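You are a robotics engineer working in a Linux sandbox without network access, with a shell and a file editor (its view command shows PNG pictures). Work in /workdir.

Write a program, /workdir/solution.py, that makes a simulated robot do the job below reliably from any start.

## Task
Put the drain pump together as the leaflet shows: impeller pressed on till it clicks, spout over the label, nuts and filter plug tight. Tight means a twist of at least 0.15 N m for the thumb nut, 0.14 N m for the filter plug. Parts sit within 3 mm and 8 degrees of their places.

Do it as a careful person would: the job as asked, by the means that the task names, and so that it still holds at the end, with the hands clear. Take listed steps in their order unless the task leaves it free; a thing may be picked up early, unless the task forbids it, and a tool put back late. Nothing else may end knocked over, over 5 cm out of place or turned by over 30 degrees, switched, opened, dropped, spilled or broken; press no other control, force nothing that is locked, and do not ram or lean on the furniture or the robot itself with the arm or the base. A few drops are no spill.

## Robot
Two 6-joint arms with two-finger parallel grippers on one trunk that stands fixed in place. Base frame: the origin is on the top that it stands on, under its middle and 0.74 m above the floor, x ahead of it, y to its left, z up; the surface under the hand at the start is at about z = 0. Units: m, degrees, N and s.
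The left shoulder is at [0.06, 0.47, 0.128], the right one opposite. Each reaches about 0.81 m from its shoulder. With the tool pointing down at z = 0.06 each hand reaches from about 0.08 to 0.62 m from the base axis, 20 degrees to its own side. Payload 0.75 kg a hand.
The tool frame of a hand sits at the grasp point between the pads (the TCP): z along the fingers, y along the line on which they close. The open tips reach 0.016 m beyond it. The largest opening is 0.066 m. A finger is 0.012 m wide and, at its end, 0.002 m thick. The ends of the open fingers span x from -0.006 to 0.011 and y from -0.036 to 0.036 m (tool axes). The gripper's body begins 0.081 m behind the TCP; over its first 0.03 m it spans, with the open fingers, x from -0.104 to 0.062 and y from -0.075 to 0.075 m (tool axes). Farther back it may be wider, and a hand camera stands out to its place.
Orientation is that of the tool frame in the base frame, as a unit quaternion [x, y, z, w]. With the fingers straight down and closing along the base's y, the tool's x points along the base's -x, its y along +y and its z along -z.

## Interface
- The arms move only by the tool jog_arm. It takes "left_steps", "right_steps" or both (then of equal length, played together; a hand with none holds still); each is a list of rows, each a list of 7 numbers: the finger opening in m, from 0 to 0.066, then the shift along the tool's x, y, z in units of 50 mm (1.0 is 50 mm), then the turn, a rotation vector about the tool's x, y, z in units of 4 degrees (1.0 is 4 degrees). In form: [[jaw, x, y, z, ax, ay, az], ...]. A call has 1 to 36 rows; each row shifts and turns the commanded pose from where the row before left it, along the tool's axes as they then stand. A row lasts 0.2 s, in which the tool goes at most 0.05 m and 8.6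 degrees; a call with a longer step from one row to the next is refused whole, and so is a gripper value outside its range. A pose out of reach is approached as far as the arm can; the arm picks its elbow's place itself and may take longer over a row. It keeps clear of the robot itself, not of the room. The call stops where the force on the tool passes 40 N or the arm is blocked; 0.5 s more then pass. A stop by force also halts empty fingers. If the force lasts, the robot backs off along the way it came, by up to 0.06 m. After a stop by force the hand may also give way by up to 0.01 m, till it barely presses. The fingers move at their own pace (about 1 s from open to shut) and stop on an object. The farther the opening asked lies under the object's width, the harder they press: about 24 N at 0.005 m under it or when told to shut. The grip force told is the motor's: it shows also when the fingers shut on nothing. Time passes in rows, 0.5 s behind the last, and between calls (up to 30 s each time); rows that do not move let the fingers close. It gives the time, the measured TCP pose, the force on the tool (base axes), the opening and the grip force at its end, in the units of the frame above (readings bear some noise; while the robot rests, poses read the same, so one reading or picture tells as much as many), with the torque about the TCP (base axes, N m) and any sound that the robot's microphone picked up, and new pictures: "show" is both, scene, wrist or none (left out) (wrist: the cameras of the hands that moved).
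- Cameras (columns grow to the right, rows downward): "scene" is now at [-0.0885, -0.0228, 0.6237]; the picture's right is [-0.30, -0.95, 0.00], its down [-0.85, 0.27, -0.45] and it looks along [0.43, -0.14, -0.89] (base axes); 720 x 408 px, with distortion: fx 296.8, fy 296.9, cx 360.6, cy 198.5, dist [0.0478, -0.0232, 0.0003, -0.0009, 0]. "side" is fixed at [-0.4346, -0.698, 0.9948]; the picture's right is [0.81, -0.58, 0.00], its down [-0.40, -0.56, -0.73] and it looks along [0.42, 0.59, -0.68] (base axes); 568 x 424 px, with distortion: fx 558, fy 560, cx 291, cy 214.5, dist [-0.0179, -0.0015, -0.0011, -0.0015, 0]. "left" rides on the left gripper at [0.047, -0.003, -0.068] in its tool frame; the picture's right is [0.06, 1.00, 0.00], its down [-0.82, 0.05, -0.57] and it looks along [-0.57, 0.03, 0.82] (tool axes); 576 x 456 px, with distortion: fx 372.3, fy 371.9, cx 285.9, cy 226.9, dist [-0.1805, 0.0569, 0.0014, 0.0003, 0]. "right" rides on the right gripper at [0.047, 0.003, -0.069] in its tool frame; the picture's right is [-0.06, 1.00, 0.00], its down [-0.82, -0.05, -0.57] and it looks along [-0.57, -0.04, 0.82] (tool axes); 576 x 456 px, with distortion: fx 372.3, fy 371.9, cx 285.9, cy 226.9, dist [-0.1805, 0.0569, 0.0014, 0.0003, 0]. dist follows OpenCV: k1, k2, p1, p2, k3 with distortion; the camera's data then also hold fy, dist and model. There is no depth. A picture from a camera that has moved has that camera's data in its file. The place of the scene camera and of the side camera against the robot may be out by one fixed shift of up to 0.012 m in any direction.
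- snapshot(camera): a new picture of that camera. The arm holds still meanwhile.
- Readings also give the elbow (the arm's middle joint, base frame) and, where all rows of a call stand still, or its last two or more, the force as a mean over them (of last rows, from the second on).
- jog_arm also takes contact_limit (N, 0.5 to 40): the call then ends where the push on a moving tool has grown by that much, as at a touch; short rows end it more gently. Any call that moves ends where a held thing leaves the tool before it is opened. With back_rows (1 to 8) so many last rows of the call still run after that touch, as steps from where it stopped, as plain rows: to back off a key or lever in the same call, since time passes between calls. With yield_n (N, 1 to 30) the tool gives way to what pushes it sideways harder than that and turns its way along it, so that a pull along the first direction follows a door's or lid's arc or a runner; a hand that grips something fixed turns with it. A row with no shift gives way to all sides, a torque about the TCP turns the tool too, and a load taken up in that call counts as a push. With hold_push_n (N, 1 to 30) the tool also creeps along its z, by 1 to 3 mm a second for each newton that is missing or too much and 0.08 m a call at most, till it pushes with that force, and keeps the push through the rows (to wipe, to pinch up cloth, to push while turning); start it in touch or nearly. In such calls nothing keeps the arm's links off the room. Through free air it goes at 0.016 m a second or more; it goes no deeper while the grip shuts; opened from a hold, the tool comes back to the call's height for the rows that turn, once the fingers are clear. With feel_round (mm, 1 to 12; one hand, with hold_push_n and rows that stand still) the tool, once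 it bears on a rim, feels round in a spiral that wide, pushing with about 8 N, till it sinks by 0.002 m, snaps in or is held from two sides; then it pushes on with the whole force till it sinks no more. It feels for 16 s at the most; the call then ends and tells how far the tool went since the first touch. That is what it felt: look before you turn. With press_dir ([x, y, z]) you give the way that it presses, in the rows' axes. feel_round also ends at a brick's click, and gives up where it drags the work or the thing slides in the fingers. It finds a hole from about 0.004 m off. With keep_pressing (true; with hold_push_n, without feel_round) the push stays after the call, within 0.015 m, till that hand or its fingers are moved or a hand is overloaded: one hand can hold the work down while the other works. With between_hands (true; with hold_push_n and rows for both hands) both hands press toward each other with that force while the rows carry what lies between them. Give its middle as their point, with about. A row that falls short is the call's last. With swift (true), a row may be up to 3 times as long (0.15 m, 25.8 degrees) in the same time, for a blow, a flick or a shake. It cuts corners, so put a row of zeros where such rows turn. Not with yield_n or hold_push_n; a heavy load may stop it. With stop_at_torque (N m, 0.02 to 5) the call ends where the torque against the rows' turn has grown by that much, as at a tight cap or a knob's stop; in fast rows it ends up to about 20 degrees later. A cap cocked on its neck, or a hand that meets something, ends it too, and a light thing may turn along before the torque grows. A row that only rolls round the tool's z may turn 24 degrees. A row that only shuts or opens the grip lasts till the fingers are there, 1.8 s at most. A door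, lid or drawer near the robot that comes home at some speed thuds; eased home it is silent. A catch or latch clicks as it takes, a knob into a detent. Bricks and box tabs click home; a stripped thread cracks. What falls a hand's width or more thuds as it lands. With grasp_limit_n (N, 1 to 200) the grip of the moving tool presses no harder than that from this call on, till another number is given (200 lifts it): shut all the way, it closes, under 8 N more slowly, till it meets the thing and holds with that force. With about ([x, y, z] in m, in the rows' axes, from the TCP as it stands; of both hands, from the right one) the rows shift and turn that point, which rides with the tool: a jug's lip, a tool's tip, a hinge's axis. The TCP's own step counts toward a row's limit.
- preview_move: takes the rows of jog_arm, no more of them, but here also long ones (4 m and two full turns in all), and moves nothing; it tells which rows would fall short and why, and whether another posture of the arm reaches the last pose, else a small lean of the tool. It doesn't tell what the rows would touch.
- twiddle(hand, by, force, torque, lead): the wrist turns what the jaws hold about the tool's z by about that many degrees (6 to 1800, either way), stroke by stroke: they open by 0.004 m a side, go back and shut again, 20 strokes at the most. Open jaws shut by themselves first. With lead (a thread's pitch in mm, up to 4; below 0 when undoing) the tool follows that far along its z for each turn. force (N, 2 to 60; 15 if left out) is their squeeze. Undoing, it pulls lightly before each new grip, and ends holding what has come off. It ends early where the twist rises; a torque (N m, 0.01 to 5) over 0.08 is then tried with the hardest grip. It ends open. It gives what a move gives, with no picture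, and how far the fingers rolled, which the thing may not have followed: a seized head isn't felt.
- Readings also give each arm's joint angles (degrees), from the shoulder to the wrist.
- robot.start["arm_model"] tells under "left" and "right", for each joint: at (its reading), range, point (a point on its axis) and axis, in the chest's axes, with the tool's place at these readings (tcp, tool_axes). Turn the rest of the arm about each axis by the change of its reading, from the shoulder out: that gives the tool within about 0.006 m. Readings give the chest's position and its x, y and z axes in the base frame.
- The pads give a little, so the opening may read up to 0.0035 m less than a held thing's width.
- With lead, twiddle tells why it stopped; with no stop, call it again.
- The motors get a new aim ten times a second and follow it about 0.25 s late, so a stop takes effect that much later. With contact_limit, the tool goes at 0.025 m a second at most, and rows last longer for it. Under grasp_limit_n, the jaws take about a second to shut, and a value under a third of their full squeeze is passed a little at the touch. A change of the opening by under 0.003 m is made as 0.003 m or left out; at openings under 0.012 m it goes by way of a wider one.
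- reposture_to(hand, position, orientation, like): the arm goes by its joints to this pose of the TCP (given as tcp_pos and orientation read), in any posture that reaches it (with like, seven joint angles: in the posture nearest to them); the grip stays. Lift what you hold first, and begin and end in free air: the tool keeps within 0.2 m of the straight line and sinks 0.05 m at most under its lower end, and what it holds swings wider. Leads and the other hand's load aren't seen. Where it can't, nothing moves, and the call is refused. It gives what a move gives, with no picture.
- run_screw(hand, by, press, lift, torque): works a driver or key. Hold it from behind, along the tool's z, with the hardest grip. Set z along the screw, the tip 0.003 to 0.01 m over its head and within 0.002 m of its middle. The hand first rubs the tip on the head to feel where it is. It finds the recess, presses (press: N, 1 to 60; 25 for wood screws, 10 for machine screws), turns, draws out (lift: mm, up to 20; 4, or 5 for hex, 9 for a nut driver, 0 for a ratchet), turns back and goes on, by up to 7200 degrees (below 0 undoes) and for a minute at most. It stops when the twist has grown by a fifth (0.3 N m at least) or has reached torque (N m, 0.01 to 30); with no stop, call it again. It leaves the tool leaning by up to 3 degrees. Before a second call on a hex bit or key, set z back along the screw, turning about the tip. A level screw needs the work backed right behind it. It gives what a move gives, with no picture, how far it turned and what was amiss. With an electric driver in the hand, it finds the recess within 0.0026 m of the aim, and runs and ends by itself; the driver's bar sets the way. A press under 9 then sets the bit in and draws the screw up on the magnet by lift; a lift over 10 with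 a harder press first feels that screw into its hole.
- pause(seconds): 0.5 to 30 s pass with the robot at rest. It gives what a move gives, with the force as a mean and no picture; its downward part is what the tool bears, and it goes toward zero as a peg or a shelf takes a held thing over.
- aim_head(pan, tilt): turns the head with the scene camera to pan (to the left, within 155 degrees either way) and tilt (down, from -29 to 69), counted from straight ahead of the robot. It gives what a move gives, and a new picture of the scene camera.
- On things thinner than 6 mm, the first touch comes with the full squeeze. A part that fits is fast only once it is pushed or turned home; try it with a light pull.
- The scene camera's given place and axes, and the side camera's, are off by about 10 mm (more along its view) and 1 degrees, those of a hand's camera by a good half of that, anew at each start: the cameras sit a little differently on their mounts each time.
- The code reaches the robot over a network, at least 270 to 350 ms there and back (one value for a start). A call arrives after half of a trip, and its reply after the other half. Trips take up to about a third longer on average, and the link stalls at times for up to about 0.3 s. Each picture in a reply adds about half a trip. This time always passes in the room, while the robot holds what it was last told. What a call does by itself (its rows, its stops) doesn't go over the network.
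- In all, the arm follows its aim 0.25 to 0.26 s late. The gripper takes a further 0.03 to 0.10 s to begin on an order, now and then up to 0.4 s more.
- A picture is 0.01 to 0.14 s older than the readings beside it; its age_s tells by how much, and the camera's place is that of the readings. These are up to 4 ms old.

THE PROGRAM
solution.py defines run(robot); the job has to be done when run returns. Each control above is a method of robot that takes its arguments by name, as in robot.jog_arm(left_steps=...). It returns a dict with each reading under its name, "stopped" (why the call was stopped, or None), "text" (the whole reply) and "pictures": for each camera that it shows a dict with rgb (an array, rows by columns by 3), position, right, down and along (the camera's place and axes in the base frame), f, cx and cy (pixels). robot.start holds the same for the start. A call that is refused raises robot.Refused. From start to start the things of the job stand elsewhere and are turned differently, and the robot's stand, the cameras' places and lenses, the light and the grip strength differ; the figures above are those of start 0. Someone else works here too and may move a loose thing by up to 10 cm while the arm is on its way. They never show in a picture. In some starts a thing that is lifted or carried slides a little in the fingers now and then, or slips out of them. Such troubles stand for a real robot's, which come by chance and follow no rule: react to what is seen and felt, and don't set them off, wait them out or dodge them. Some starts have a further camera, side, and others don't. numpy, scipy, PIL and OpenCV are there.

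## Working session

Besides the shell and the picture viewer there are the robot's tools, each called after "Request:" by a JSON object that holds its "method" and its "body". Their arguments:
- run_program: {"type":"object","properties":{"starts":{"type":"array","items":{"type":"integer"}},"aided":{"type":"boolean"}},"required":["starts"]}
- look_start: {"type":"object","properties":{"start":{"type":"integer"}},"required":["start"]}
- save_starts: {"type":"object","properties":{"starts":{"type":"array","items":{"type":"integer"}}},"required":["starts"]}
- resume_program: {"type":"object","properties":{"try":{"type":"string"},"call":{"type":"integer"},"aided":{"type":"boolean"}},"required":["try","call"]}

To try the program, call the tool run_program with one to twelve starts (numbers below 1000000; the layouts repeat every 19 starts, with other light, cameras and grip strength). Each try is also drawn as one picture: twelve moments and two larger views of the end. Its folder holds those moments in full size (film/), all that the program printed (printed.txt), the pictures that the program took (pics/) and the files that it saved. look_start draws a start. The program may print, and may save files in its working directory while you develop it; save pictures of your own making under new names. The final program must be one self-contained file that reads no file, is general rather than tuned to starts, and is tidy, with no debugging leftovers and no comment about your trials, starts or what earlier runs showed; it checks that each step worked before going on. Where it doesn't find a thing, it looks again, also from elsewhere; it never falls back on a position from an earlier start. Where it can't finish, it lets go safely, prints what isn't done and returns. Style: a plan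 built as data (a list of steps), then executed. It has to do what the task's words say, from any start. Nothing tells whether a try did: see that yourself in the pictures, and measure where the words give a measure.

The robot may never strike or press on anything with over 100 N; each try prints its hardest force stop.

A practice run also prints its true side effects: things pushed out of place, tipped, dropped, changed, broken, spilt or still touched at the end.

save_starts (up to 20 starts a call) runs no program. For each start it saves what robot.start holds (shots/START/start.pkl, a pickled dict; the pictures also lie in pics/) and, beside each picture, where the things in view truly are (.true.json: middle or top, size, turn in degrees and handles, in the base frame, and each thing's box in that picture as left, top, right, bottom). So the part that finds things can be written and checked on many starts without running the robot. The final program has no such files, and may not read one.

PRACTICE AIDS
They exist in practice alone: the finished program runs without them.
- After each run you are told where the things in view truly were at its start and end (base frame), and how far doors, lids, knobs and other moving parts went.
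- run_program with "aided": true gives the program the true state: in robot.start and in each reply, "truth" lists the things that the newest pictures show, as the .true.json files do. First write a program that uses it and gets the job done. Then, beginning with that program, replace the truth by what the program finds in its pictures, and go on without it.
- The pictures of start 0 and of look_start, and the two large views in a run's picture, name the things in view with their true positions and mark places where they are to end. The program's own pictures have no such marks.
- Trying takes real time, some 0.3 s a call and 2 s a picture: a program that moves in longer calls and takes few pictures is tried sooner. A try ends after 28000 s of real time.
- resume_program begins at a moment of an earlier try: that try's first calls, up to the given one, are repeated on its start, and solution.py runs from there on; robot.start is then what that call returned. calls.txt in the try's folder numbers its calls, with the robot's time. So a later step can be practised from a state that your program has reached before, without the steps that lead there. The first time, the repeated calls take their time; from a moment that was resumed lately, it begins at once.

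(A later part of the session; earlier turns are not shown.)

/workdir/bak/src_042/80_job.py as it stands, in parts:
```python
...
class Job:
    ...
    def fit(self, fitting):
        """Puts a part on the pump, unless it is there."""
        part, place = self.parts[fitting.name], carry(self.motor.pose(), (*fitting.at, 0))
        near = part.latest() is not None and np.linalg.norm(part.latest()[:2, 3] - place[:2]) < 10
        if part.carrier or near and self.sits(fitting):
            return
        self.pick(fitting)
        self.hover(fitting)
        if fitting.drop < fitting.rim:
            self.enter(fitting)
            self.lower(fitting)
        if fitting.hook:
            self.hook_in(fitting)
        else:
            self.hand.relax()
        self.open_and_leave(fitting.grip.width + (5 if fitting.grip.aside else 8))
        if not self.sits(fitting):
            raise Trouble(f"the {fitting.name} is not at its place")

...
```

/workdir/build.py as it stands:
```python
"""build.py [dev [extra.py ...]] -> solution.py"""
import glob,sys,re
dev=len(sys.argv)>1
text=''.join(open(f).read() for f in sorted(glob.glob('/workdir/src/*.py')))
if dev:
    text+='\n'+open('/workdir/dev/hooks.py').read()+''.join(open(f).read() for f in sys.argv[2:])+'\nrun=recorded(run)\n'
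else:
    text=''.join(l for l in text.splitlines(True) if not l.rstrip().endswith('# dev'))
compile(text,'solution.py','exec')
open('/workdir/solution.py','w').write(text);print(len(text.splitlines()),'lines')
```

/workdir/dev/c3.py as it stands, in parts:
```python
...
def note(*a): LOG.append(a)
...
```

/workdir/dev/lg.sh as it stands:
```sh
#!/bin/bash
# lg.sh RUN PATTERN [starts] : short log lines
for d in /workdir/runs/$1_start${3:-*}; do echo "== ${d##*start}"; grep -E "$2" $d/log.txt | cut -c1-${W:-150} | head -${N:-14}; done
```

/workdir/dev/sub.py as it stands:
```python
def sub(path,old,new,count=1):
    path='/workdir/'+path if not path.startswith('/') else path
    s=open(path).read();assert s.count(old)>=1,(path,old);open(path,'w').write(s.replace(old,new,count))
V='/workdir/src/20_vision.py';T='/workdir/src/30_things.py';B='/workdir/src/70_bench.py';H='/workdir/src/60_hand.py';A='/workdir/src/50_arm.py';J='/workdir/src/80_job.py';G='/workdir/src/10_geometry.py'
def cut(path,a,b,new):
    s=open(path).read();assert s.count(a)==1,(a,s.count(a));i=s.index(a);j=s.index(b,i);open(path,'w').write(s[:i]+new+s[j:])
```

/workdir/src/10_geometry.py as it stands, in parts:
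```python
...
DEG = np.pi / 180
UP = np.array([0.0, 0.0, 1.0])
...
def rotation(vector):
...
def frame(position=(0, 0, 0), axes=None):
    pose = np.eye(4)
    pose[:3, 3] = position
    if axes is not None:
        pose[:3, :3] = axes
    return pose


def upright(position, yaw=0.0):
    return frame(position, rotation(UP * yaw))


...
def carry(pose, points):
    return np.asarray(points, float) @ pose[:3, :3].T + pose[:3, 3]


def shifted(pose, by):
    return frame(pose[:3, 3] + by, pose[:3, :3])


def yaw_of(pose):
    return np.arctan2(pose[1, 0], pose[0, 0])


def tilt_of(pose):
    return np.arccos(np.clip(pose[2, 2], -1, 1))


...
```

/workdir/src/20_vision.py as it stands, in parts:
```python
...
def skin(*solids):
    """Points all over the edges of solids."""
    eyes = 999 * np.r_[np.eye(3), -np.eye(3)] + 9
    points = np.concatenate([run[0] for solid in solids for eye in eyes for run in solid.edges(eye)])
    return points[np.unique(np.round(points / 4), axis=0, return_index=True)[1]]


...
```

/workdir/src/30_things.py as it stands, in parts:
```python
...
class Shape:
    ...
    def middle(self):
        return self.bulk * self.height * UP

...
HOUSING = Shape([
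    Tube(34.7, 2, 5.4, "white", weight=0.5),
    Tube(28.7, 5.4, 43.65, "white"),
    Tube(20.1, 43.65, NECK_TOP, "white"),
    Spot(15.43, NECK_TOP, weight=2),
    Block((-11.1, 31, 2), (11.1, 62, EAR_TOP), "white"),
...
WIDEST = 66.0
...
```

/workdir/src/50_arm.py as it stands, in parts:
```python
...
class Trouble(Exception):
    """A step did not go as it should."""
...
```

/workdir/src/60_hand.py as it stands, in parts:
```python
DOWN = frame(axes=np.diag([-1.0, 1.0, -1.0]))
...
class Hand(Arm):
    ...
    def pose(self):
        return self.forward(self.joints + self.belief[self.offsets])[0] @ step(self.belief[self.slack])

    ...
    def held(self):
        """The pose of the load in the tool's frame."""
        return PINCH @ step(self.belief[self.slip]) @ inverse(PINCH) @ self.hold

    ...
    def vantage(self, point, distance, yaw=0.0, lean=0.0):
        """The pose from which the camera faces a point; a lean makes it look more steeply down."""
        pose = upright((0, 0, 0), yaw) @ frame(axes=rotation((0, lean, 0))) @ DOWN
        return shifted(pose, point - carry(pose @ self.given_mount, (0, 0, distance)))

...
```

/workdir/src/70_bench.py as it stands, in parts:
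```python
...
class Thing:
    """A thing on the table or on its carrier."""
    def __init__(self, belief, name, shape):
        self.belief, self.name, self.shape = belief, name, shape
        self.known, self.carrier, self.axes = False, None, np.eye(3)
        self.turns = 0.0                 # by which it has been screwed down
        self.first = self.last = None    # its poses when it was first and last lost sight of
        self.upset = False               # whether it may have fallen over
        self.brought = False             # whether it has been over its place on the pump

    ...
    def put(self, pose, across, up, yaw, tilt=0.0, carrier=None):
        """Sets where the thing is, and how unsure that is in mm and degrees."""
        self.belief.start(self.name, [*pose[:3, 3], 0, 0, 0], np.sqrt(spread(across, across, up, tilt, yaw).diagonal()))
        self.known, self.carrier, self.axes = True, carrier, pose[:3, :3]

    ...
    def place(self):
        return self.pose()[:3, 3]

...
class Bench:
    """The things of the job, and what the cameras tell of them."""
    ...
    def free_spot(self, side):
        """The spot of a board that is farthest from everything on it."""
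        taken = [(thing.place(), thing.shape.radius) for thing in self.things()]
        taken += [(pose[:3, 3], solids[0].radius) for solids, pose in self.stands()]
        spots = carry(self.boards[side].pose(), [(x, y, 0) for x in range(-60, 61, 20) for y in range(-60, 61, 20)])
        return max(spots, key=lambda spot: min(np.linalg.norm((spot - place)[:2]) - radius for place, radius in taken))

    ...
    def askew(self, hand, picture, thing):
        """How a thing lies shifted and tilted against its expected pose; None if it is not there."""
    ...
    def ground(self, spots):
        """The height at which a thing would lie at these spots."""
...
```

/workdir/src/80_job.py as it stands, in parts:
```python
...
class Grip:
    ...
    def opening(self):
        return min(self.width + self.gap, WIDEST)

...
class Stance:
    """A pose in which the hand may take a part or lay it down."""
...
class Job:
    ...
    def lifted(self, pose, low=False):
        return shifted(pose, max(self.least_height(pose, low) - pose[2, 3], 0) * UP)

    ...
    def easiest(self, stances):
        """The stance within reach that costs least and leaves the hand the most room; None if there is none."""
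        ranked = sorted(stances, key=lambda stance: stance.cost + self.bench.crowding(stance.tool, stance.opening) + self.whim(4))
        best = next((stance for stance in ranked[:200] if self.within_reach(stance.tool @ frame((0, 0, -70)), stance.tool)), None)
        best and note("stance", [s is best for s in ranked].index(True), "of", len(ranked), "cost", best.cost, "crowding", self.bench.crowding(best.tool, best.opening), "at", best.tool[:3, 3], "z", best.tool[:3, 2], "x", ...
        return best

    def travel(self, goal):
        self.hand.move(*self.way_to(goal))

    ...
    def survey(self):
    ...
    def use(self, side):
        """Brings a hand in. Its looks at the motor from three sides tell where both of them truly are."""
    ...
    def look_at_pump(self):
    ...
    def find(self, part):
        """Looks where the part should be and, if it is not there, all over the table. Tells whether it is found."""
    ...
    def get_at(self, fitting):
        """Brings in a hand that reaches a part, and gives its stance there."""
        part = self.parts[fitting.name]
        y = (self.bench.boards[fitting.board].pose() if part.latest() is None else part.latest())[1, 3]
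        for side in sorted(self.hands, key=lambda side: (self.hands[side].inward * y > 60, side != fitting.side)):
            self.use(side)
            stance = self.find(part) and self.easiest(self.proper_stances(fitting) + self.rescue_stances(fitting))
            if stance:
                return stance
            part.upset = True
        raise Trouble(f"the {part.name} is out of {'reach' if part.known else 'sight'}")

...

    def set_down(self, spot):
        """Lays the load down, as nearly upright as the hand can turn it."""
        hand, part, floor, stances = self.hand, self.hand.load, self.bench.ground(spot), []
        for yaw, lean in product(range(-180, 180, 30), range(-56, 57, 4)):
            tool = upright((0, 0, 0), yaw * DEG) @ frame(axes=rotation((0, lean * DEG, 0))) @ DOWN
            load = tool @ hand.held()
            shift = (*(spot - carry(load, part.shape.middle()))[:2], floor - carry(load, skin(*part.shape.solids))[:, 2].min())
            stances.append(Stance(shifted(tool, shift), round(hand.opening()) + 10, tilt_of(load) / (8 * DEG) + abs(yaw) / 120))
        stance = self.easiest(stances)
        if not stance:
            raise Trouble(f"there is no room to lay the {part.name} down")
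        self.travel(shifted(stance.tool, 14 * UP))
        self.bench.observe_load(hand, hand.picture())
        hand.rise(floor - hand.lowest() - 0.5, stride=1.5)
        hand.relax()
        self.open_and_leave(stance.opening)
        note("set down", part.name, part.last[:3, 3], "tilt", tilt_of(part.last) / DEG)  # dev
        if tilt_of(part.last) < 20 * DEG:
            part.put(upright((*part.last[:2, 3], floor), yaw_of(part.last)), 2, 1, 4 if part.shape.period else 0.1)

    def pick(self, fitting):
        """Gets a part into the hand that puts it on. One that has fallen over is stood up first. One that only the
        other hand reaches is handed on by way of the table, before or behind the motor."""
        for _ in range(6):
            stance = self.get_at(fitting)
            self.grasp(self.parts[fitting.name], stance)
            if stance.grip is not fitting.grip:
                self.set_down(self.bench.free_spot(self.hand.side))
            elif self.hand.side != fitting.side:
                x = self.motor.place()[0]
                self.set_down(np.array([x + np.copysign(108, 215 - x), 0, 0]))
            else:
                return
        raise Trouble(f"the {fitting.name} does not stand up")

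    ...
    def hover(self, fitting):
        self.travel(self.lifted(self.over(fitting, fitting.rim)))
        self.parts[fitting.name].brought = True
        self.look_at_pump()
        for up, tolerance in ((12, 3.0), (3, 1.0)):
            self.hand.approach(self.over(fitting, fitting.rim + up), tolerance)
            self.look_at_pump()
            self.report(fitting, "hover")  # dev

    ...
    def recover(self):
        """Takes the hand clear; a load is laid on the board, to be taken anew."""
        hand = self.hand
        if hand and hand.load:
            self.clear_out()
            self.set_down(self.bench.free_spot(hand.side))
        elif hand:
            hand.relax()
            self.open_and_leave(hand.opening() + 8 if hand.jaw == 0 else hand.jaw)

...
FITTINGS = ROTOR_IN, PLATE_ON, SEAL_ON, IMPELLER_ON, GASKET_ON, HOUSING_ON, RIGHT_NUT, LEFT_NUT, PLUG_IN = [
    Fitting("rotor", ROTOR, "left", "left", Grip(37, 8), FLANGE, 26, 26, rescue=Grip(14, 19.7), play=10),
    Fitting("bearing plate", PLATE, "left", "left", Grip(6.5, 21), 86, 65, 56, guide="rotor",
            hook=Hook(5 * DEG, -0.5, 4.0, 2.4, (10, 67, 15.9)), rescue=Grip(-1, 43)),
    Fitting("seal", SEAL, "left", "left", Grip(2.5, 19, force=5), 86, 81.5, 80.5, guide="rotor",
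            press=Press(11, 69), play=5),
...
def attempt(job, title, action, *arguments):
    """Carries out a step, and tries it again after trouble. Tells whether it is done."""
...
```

```bash
cd /workdir; cat > /tmp/p.py <<'EOF'
exec(open('/workdir/dev/sub.py').read())
sub(J,'''        self.parts[fitting.name].brought = True
''','')
sub(J,'''        part = self.parts[fitting.name]
        if part.carrier or part.brought and''','''        part, place = self.parts[fitting.name], carry(self.motor.pose(), (*fitting.at, 0))
        part.brought |= part.last is not None and np.linalg.norm(part.last[:2, 3] - place[:2]) < 25
        if part.carrier or part.brought and''')
sub(B,'''# whether it has been over its place on the pump''','''# whether it has left the fingers over its place''')
cut(J,'''    def set_down(self, spot):''','''        if not stance:
            raise Trouble(f"there is no room''','''    def laying(self, spot, yaw, lean=0.0, cost=0.0):
        """The stance in which the load touches the ground at a spot."""
        hand, shape = self.hand, self.hand.load.shape
        tool = upright((0, 0, 0), yaw * DEG) @ frame(axes=rotation((0, lean * DEG, 0))) @ DOWN
        load = tool @ hand.held()
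        shift = (*(spot - carry(load, shape.middle()))[:2], self.bench.ground(spot) - carry(load, skin(*shape.solids))[:, 2].min())
        return Stance(shifted(tool, shift), round(hand.opening()) + 10, cost + tilt_of(load) / (8 * DEG) + abs(yaw) / 120)

    def board_stances(self):
        """The ways to lay the load on the hand's board. The more upright it then stands, the better."""
        spot = self.bench.free_spot(self.hand.side)
        return [self.laying(spot, yaw, lean) for yaw, lean in product(range(-180, 180, 30), range(-56, 57, 4))]

    def relay_stances(self):
        """The ways to lay the load before or behind the motor, so that the other hand can take it in the same pose."""
        spots = [np.array([self.motor.place()[0] + way * x, y, 0]) for way, x, y in product((1, -1), (100, 110, 120), range(-40, 41, 10))]
        return [self.laying(spot, yaw, cost=abs(spot[0] - 220) / 40 + abs(spot[1]) / 20) for spot in spots
                if spot[0] > 75 and all(np.linalg.norm((spot - hand.points[0])[:2]) < 548 for hand in self.hands.values())
                for yaw in range(-90, 91, 30)]

    def set_down(self, stances):
        hand, part, stance = self.hand, self.hand.load, self.easiest(stances)
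''')
sub(J,'''        self.travel(shifted(stance.tool, 14 * UP))
''','''        floor = carry(stance.tool @ hand.held(), skin(*part.shape.solids))[:, 2].min()
        self.travel(shifted(stance.tool, 14 * UP))
''')
sub(J,'''                self.set_down(self.bench.free_spot(self.hand.side))''','''                self.set_down(self.board_stances())''')
sub(J,'''                x = self.motor.place()[0]
                self.set_down(np.array([x + np.copysign(108, 215 - x), 0, 0]))''','''                self.set_down(self.relay_stances())''')
sub(J,'''self.set_down(self.bench.free_spot(hand.side))''','''self.set_down(self.board_stances())''')
sub(J,'''is handed on by way of the table, before or behind the motor."""''','''is handed on by way of the table."""''')
EOF
python3 /tmp/p.py; sed -n '/def laying/,/def open_and_leave/p' src/80_job.py | sed -n '22,40p'
cat > dev/e15.py <<'EOF'

def exp(robot):
    job=Job(robot,FITTINGS);job.survey();job.use('right')
    job.find(job.parts['left nut'])
    job.parts['housing'].put(upright((0,0,63.4)),1,1,1,carrier=job.motor)
    Bench.screens=lambda self,hand,thing,old=Bench.screens:[s for s in old(self,hand,thing) if s[0] is not HOUSING.solids]
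    ok=attempt(job,'pick',Job.pick,LEFT_NUT);note('RESULT',ok,job.motor.place(),job.bench.boards['left'].place())
    if ok:
        job.hover(LEFT_NUT);note('RESULT hover')
run=exp
EOF
python3 build.py dev dev/e15.py; python3 - <<'EOF'
import glob,json
seen={}
for f in glob.glob('/workdir/shots/*/**/*scene*.true.json',recursive=True):
    s=int(f.split('/')[3]);d=json.load(open(f));d=d if isinstance(d,list) else d.get('things',d)
    g={t['name']:t['centre'] for t in d}
    seen[s%19]=(s,[[round(1000*v) for v in g[n][:2]] if n in g else None for n in ('pump motor','rotor board','housing board','pump leaflet')])
for k in sorted(seen): print(k,seen[k])
EOF
```

```text
        hand, part, stance = self.hand, self.hand.load, self.easiest(stances)
        if not stance:
            raise Trouble(f"there is no room to lay the {part.name} down")
        floor = carry(stance.tool @ hand.held(), skin(*part.shape.solids))[:, 2].min()
        self.travel(shifted(stance.tool, 14 * UP))
        self.bench.observe_load(hand, hand.picture())
        hand.rise(floor - hand.lowest() - 0.5, stride=1.5)
        hand.relax()
        self.open_and_leave(stance.opening)
        note("set down", part.name, part.last[:3, 3], "tilt", tilt_of(part.last) / DEG)  # dev
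        if tilt_of(part.last) < 20 * DEG:
            part.put(upright((*part.last[:2, 3], floor), yaw_of(part.last)), 2, 1, 4 if part.shape.period else 0.1)

    def pick(self, fitting):
        """Gets a part into the hand that puts it on. One that has fallen over is stood up first. One that only the
        other hand reaches is handed on by way of the table."""
        for _ in range(6):
            stance = self.get_at(fitting)
            self.grasp(self.parts[fitting.name], stance)
2194 lines
0 (0, [[190, -32], [180, 200], [180, -240], [403, 309]])
1 (1, [[127, 25], [130, 250], [142, -191], [387, 336]])
2 (2, [[130, 36], [130, 250], [143, -189], [367, 316]])
3 (3, [[241, 32], [280, 250], [292, -190], [496, 403]])
4 (4, [[194, 39], [230, 250], [235, -184], [464, 383]])
5 (5, [[284, 20], [277, 246], [280, -190], [508, 398]])
6 (6, [[138, 23], [130, 250], [148, -180], [364, 336]])
7 (7, [[193, 0], [180, 200], [195, -235], [407, 340]])
8 (8, [[258, 23], [275, 244], [292, -190], [500, 397]])
9 (9, [[134, 25], [130, 250], [130, -190], [365, 345]])
10 (10, [[134, 20], [130, 250], [130, -187], [381, 369]])
11 (11, [[140, 19], [130, 250], [130, -190], [395, 349]])
12 (12, [[140, 38], [130, 250], [148, -184], [366, 359]])
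13 (13, [[137, 47], [130, 250], [130, -190], [386, 355]])
14 (14, [[123, 48], [130, 250], [143, -197], [360, 323]])
15 (15, [[140, 45], [130, 250], [135, -183], [357, 338]])
16 (16, [[195, -18], [170, 191], [180, -240], [391, 330]])
17 (17, [[226, 37], [280, 250], [284, -182], [504, 401]])
18 (18, [[142, 51], [126, 250], [146, -185], [348, 345]])
```

Request:
{"method": "run_program", "body": {"starts": [76,60,61,62,64,65,54,74], "aided": true}}

```text
start 76: the program ran to its end; ended at 227 s after 126 calls; force stops 0; side effects: pump nut0 is still touched; picture: runs/044_start76/film.png
truly, at the start (base frame, m): pump motor middle [0.19, -0.032, 0.044], turned -101.0 degrees; rotor middle [0.23, 0.15, 0.041], turned -90.0 degrees; bearing plate middle [0.13, 0.26, 0.018], turned -90.0 degrees; shaft seal middle [0.13, 0.2, 0.016], turned -90.0 degrees; gasket ring middle [0.23, 0.245, 0.022], turned -90.0 degrees; pump housing middle [0.227, -0.27, 0.044], turned -90.0 degrees; impeller middle [0.13, 0.14, 0.018], turned -90.0 degrees; thumb nut middle [0.125, -0.25, 0.019], turned 0.0 degrees; thumb nut middle [0.125, -0.305, 0.019], turned 0.0 degrees; filter plug middle [0.13, -0.185, 0.036], turned 0.0 degrees; pump leaflet middle [0.403, 0.309, 0.133], turned -89.0 degrees; rotor board middle [0.18, 0.2, 0.012], turned -90.0 degrees; housing board middle [0.18, -0.24, 0.021], turned -90.0 degrees
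truly, at the end (base frame, m): pump motor middle [0.19, -0.032, 0.044], turned -101.0 degrees; rotor middle [0.23, 0.15, 0.041], turned -90.0 degrees; bearing plate middle [0.13, 0.26, 0.018], turned -90.0 degrees; shaft seal middle [0.13, 0.2, 0.016], turned -90.0 degrees; gasket ring middle [0.23, 0.245, 0.022], turned -90.0 degrees; pump housing middle [0.227, -0.27, 0.044], turned -90.0 degrees; impeller middle [0.13, 0.14, 0.018], turned -90.0 degrees; thumb nut middle [0.198, 0.013, 0.098], turned -102.0 degrees; thumb nut middle [0.125, -0.305, 0.019], turned 0.0 degrees; filter plug middle [0.13, -0.185, 0.036], turned 0.0 degrees; rotor board middle [0.18, 0.2, 0.012], turned -90.0 degrees; housing board middle [0.18, -0.24, 0.021], turned -90.0 degrees; pump leaflet middle [0.403, 0.309, 0.133], turned -89.0 degrees

start 60: the program ran to its end; ended at 208 s after 116 calls; force stops 0; side effects: pump nut1 is still touched; picture: runs/044_start60/film.png
truly, at the start (base frame, m): pump motor middle [0.241, 0.032, 0.044], turned -70.0 degrees; rotor middle [0.33, 0.2, 0.041], turned -90.0 degrees; bearing plate middle [0.23, 0.31, 0.018], turned -90.0 degrees; shaft seal middle [0.23, 0.25, 0.016], turned -90.0 degrees; gasket ring middle [0.33, 0.295, 0.022], turned -90.0 degrees; pump housing middle [0.339, -0.22, 0.044], turned -90.0 degrees; impeller middle [0.23, 0.19, 0.018], turned -90.0 degrees; thumb nut middle [0.237, -0.2, 0.019], turned 0.0 degrees; thumb nut middle [0.237, -0.255, 0.019], turned 0.0 degrees; filter plug middle [0.242, -0.135, 0.036], turned 0.0 degrees; housing board middle [0.292, -0.19, 0.021], turned -90.0 degrees; rotor board middle [0.28, 0.25, 0.012], turned -90.0 degrees; pump leaflet middle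 [0.496, 0.403, 0.133], turned -90.0 degrees
truly, at the end (base frame, m): pump motor middle [0.241, 0.032, 0.044], turned -70.0 degrees; rotor middle [0.33, 0.2, 0.041], turned -90.0 degrees; bearing plate middle [0.23, 0.31, 0.018], turned -90.0 degrees; shaft seal middle [0.23, 0.25, 0.016], turned -90.0 degrees; gasket ring middle [0.33, 0.295, 0.022], turned -90.0 degrees; pump housing middle [0.339, -0.22, 0.044], turned -90.0 degrees; impeller middle [0.23, 0.19, 0.018], turned -90.0 degrees; thumb nut middle [0.237, -0.2, 0.019], turned 0.0 degrees; thumb nut middle [0.226, 0.075, 0.099], turned -69.0 degrees; filter plug middle [0.242, -0.135, 0.036], turned 0.0 degrees; rotor board middle [0.28, 0.25, 0.012], turned -90.0 degrees; housing board middle [0.292, -0.19, 0.021], turned -90.0 degrees; pump leaflet middle [0.496, 0.403, 0.133], turned -90.0 degrees

start 61: the program ran to its end; ended at 212 s after 118 calls; force stops 0; side effects: pump nut1 is still touched; picture: runs/044_start61/film.png
truly, at the start (base frame, m): pump motor middle [0.194, 0.039, 0.044], turned -72.0 degrees; rotor middle [0.28, 0.2, 0.041], turned -90.0 degrees; bearing plate middle [0.18, 0.31, 0.018], turned -90.0 degrees; shaft seal middle [0.18, 0.25, 0.016], turned -90.0 degrees; gasket ring middle [0.28, 0.295, 0.022], turned -90.0 degrees; pump housing middle [0.281, -0.215, 0.044], turned -91.0 degrees; impeller middle [0.18, 0.19, 0.018], turned -90.0 degrees; thumb nut middle [0.18, -0.193, 0.019], turned -1.0 degrees; thumb nut middle [0.179, -0.248, 0.019], turned -1.0 degrees; filter plug middle [0.186, -0.128, 0.036], turned -1.0 degrees; pump leaflet middle [0.464, 0.383, 0.133], turned -91.0 degrees; rotor board middle [0.23, 0.25,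 0.012], turned -90.0 degrees; housing board middle [0.235, -0.184, 0.021], turned -91.0 degrees
truly, at the end (base frame, m): pump motor middle [0.194, 0.039, 0.044], turned -72.0 degrees; rotor middle [0.28, 0.2, 0.041], turned -90.0 degrees; bearing plate middle [0.18, 0.31, 0.018], turned -90.0 degrees; shaft seal middle [0.18, 0.25, 0.016], turned -90.0 degrees; gasket ring middle [0.28, 0.295, 0.022], turned -90.0 degrees; pump housing middle [0.281, -0.215, 0.044], turned -91.0 degrees; impeller middle [0.18, 0.19, 0.018], turned -90.0 degrees; thumb nut middle [0.18, -0.193, 0.019], turned -1.0 degrees; thumb nut middle [0.18, 0.083, 0.099], turned -68.0 degrees; filter plug middle [0.186, -0.128, 0.036], turned -1.0 degrees; rotor board middle [0.23, 0.25, 0.012], turned -90.0 degrees; housing board middle [0.235, -0.184, 0.021], turned -91.0 degrees; pump leaflet middle [0.464, 0.383, 0.133], turned -91.0 degrees

start 62: the program ran to its end; ended at 208 s after 116 calls; force stops 0; side effects: pump nut0 is still touched; picture: runs/044_start62/film.png
truly, at the start (base frame, m): pump motor middle [0.284, 0.02, 0.044], turned -97.0 degrees; rotor middle [0.33, 0.199, 0.041], turned -87.0 degrees; bearing plate middle [0.224, 0.304, 0.018], turned -87.0 degrees; shaft seal middle [0.227, 0.244, 0.016], turned -87.0 degrees; gasket ring middle [0.325, 0.294, 0.022], turned -87.0 degrees; pump housing middle [0.327, -0.22, 0.044], turned -90.0 degrees; impeller middle [0.23, 0.184, 0.018], turned -87.0 degrees; thumb nut middle [0.225, -0.2, 0.019], turned 0.0 degrees; thumb nut middle [0.225, -0.255, 0.019], turned 0.0 degrees; filter plug middle [0.23, -0.135, 0.036], turned 0.0 degrees; rotor board middle [0.277, 0.246, 0.012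], turned -87.0 degrees; pump leaflet middle [0.508, 0.398, 0.133], turned -93.0 degrees; housing board middle [0.28, -0.19, 0.021], turned -90.0 degrees
truly, at the end (base frame, m): pump motor middle [0.284, 0.02, 0.044], turned -97.0 degrees; rotor middle [0.33, 0.199, 0.041], turned -87.0 degrees; bearing plate middle [0.224, 0.304, 0.018], turned -87.0 degrees; shaft seal middle [0.227, 0.244, 0.016], turned -87.0 degrees; gasket ring middle [0.325, 0.294, 0.022], turned -87.0 degrees; pump housing middle [0.327, -0.22, 0.044], turned -90.0 degrees; impeller middle [0.23, 0.184, 0.018], turned -87.0 degrees; thumb nut middle [0.29, 0.065, 0.098], turned -100.0 degrees; thumb nut middle [0.225, -0.255, 0.019], turned 0.0 degrees; filter plug middle [0.23, -0.135, 0.036], turned 0.0 degrees; rotor board middle [0.277, 0.246, 0.012], turned -87.0 degrees; housing board middle [0.28, -0.19, 0.021], turned -90.0 degrees; pump leaflet middle [0.508, 0.398, 0.133], turned -93.0 degrees

start 64: the program ran to its end; ended at 211 s after 116 calls; force stops 0; side effects: pump nut0 is still touched; picture: runs/044_start64/film.png
truly, at the start (base frame, m): pump motor middle [0.193, 0.0, 0.044], turned -96.0 degrees; rotor middle [0.23, 0.15, 0.041], turned -90.0 degrees; bearing plate middle [0.13, 0.26, 0.018], turned -90.0 degrees; shaft seal middle [0.13, 0.2, 0.016], turned -90.0 degrees; gasket ring middle [0.23, 0.245, 0.022], turned -90.0 degrees; pump housing middle [0.244, -0.261, 0.044], turned -86.0 degrees; impeller middle [0.13, 0.14, 0.018], turned -90.0 degrees; thumb nut middle [0.141, -0.248, 0.019], turned 4.0 degrees; thumb nut middle [0.145, -0.303, 0.019], turned 4.0 degrees; filter plug middle [0.141, -0.183, 0.036], turned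 4.0 degrees; pump leaflet middle [0.407, 0.34, 0.133], turned -90.0 degrees; rotor board middle [0.18, 0.2, 0.012], turned -90.0 degrees; housing board middle [0.195, -0.235, 0.021], turned -86.0 degrees
truly, at the end (base frame, m): pump motor middle [0.193, 0.0, 0.044], turned -96.0 degrees; rotor middle [0.23, 0.15, 0.041], turned -90.0 degrees; bearing plate middle [0.13, 0.26, 0.018], turned -90.0 degrees; shaft seal middle [0.13, 0.2, 0.016], turned -90.0 degrees; gasket ring middle [0.23, 0.245, 0.022], turned -90.0 degrees; pump housing middle [0.244, -0.261, 0.044], turned -86.0 degrees; impeller middle [0.13, 0.14, 0.018], turned -90.0 degrees; thumb nut middle [0.198, 0.047, 0.097], turned -140.0 degrees; thumb nut middle [0.145, -0.303, 0.019], turned 4.0 degrees; filter plug middle [0.141, -0.183, 0.036], turned 4.0 degrees; rotor board middle [0.18, 0.2, 0.012], turned -90.0 degrees; housing board middle [0.195, -0.235, 0.021], turned -86.0 degrees; pump leaflet middle [0.407, 0.34, 0.133], turned -90.0 degrees

start 65: the program ran to its end; ended at 214 s after 118 calls; force stops 0; side effects: pump nut0 is still touched; picture: runs/044_start65/film.png
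truly, at the start (base frame, m): pump motor middle [0.258, 0.023, 0.044], turned -80.0 degrees; rotor middle [0.328, 0.197, 0.041], turned -87.0 degrees; bearing plate middle [0.222, 0.301, 0.018], turned -87.0 degrees; shaft seal middle [0.225, 0.241, 0.016], turned -87.0 degrees; gasket ring middle [0.322, 0.292, 0.022], turned -87.0 degrees; pump housing middle [0.341, -0.217, 0.044], turned -86.0 degrees; impeller middle [0.228, 0.181, 0.018], turned -87.0 degrees; thumb nut middle [0.238, -0.204, 0.019], turned 4.0 degrees; thumb nut middle [0.241, -0.259, 0.019], turned 4.0 degrees; filter plug middle [0.238, -0.139, 0.036], turned 4.0 degrees; pump leaflet middle [0.5, 0.397, 0.133], turned -89.0 degrees; rotor board middle [0.275, 0.244, 0.012], turned -87.0 degrees; housing board middle [0.292, -0.19, 0.021], turned -86.0 degrees
truly, at the end (base frame, m): pump motor middle [0.258, 0.023, 0.044], turned -80.0 degrees; rotor middle [0.328, 0.197, 0.041], turned -87.0 degrees; bearing plate middle [0.222, 0.301, 0.018], turned -87.0 degrees; shaft seal middle [0.225, 0.241, 0.016], turned -87.0 degrees; gasket ring middle [0.322, 0.292, 0.022], turned -87.0 degrees; pump housing middle [0.341, -0.217, 0.044], turned -86.0 degrees; impeller middle [0.228, 0.181, 0.018], turned -87.0 degrees; thumb nut middle [0.25, 0.069, 0.099], turned -128.0 degrees; thumb nut middle [0.241, -0.259, 0.019], turned 4.0 degrees; filter plug middle [0.238, -0.139, 0.036], turned 4.0 degrees; rotor board middle [0.275, 0.244, 0.012], turned -87.0 degrees; housing board middle [0.292, -0.19, 0.021], turned -86.0 degrees; pump leaflet middle [0.5, 0.397, 0.133], turned -89.0 degrees

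start 54: the program ran to its end; ended at 272 s after 156 calls; force stops 0; side effects: pump nut1 is still touched; picture: runs/044_start54/film.png
truly, at the start (base frame, m): pump motor middle [0.195, -0.018, 0.044], turned -83.0 degrees; rotor middle [0.218, 0.139, 0.041], turned -92.0 degrees; bearing plate middle [0.122, 0.253, 0.018], turned -92.0 degrees; shaft seal middle [0.12, 0.193, 0.016], turned -92.0 degrees; gasket ring middle [0.222, 0.234, 0.022], turned -92.0 degrees; pump housing middle [0.227, -0.27, 0.044], turned -90.0 degrees; impeller middle [0.118, 0.133, 0.018], turned -92.0 degrees; thumb nut middle [0.125, -0.25, 0.019], turned 0.0 degrees; thumb nut middle [0.125, -0.305, 0.019], turned 0.0 degrees; filter plug middle [0.13, -0.185, 0.036], turned 0.0 degrees; pump leaflet middle [0.391, 0.33, 0.133], turned -88.0 degrees; housing board middle [0.18, -0.24, 0.021], turned -90.0 degrees; rotor board middle [0.17, 0.191, 0.012], turned -92.0 degrees
truly, at the end (base frame, m): pump motor middle [0.195, -0.018, 0.044], turned -83.0 degrees; rotor middle [0.218, 0.14, 0.041], turned -92.0 degrees; bearing plate middle [0.122, 0.253, 0.018], turned -92.0 degrees; shaft seal middle [0.12, 0.193, 0.016], turned -92.0 degrees; gasket ring middle [0.222, 0.234, 0.022], turned -92.0 degrees; pump housing middle [0.227, -0.27, 0.044], turned -90.0 degrees; impeller middle [0.118, 0.133, 0.018], turned -92.0 degrees; thumb nut middle [0.125, -0.25, 0.019], turned 0.0 degrees; thumb nut middle [0.189, 0.028, 0.099], turned 74.0 degrees; filter plug middle [0.13, -0.185, 0.036], turned 0.0 degrees; rotor board middle [0.17, 0.191, 0.012], turned -92.0 degrees; housing board middle [0.18, -0.24, 0.021], turned -90.0 degrees; pump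 leaflet middle [0.391, 0.33, 0.133], turned -88.0 degrees

start 74: the program ran to its end; ended at 811 s after 387 calls; force stops 0; side effects: pump nut1 is still touched; picture: runs/044_start74/film.png
truly, at the start (base frame, m): pump motor middle [0.226, 0.037, 0.044], turned -102.0 degrees; rotor middle [0.33, 0.2, 0.041], turned -90.0 degrees; bearing plate middle [0.23, 0.31, 0.018], turned -90.0 degrees; shaft seal middle [0.23, 0.25, 0.016], turned -90.0 degrees; gasket ring middle [0.33, 0.295, 0.022], turned -90.0 degrees; pump housing middle [0.33, -0.213, 0.044], turned -92.0 degrees; impeller middle [0.23, 0.19, 0.018], turned -90.0 degrees; thumb nut middle [0.229, -0.19, 0.019], turned -2.0 degrees; thumb nut middle [0.227, -0.245, 0.019], turned -2.0 degrees; filter plug middle [0.236, -0.125, 0.036], turned -2.0 degrees; rotor board middle [0.28, 0.25, 0.012], turned -90.0 degrees; pump leaflet middle [0.504, 0.401, 0.133], turned -89.0 degrees; housing board middle [0.284, -0.182, 0.021], turned -92.0 degrees
truly, at the end (base frame, m): pump motor middle [0.226, 0.037, 0.044], turned -102.0 degrees; rotor middle [0.33, 0.2, 0.041], turned -90.0 degrees; bearing plate middle [0.23, 0.31, 0.018], turned -90.0 degrees; shaft seal middle [0.23, 0.25, 0.016], turned -90.0 degrees; gasket ring middle [0.33, 0.295, 0.022], turned -90.0 degrees; pump housing middle [0.272, -0.256, 0.044], turned -120.0 degrees; impeller middle [0.23, 0.19, 0.018], turned -90.0 degrees; thumb nut middle [0.227, -0.191, 0.019], turned -2.0 degrees; thumb nut middle [0.235, 0.083, 0.098], turned -124.0 degrees; filter plug middle [0.235, -0.126, 0.036], turned -2.0 degrees; rotor board middle [0.28, 0.25, 0.012], turned -90.0 degrees; housing board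 middle [0.283, -0.183, 0.021], turned -92.0 degrees; pump leaflet middle [0.504, 0.401, 0.133], turned -89.0 degrees
pick: the left nut is not where it was
```

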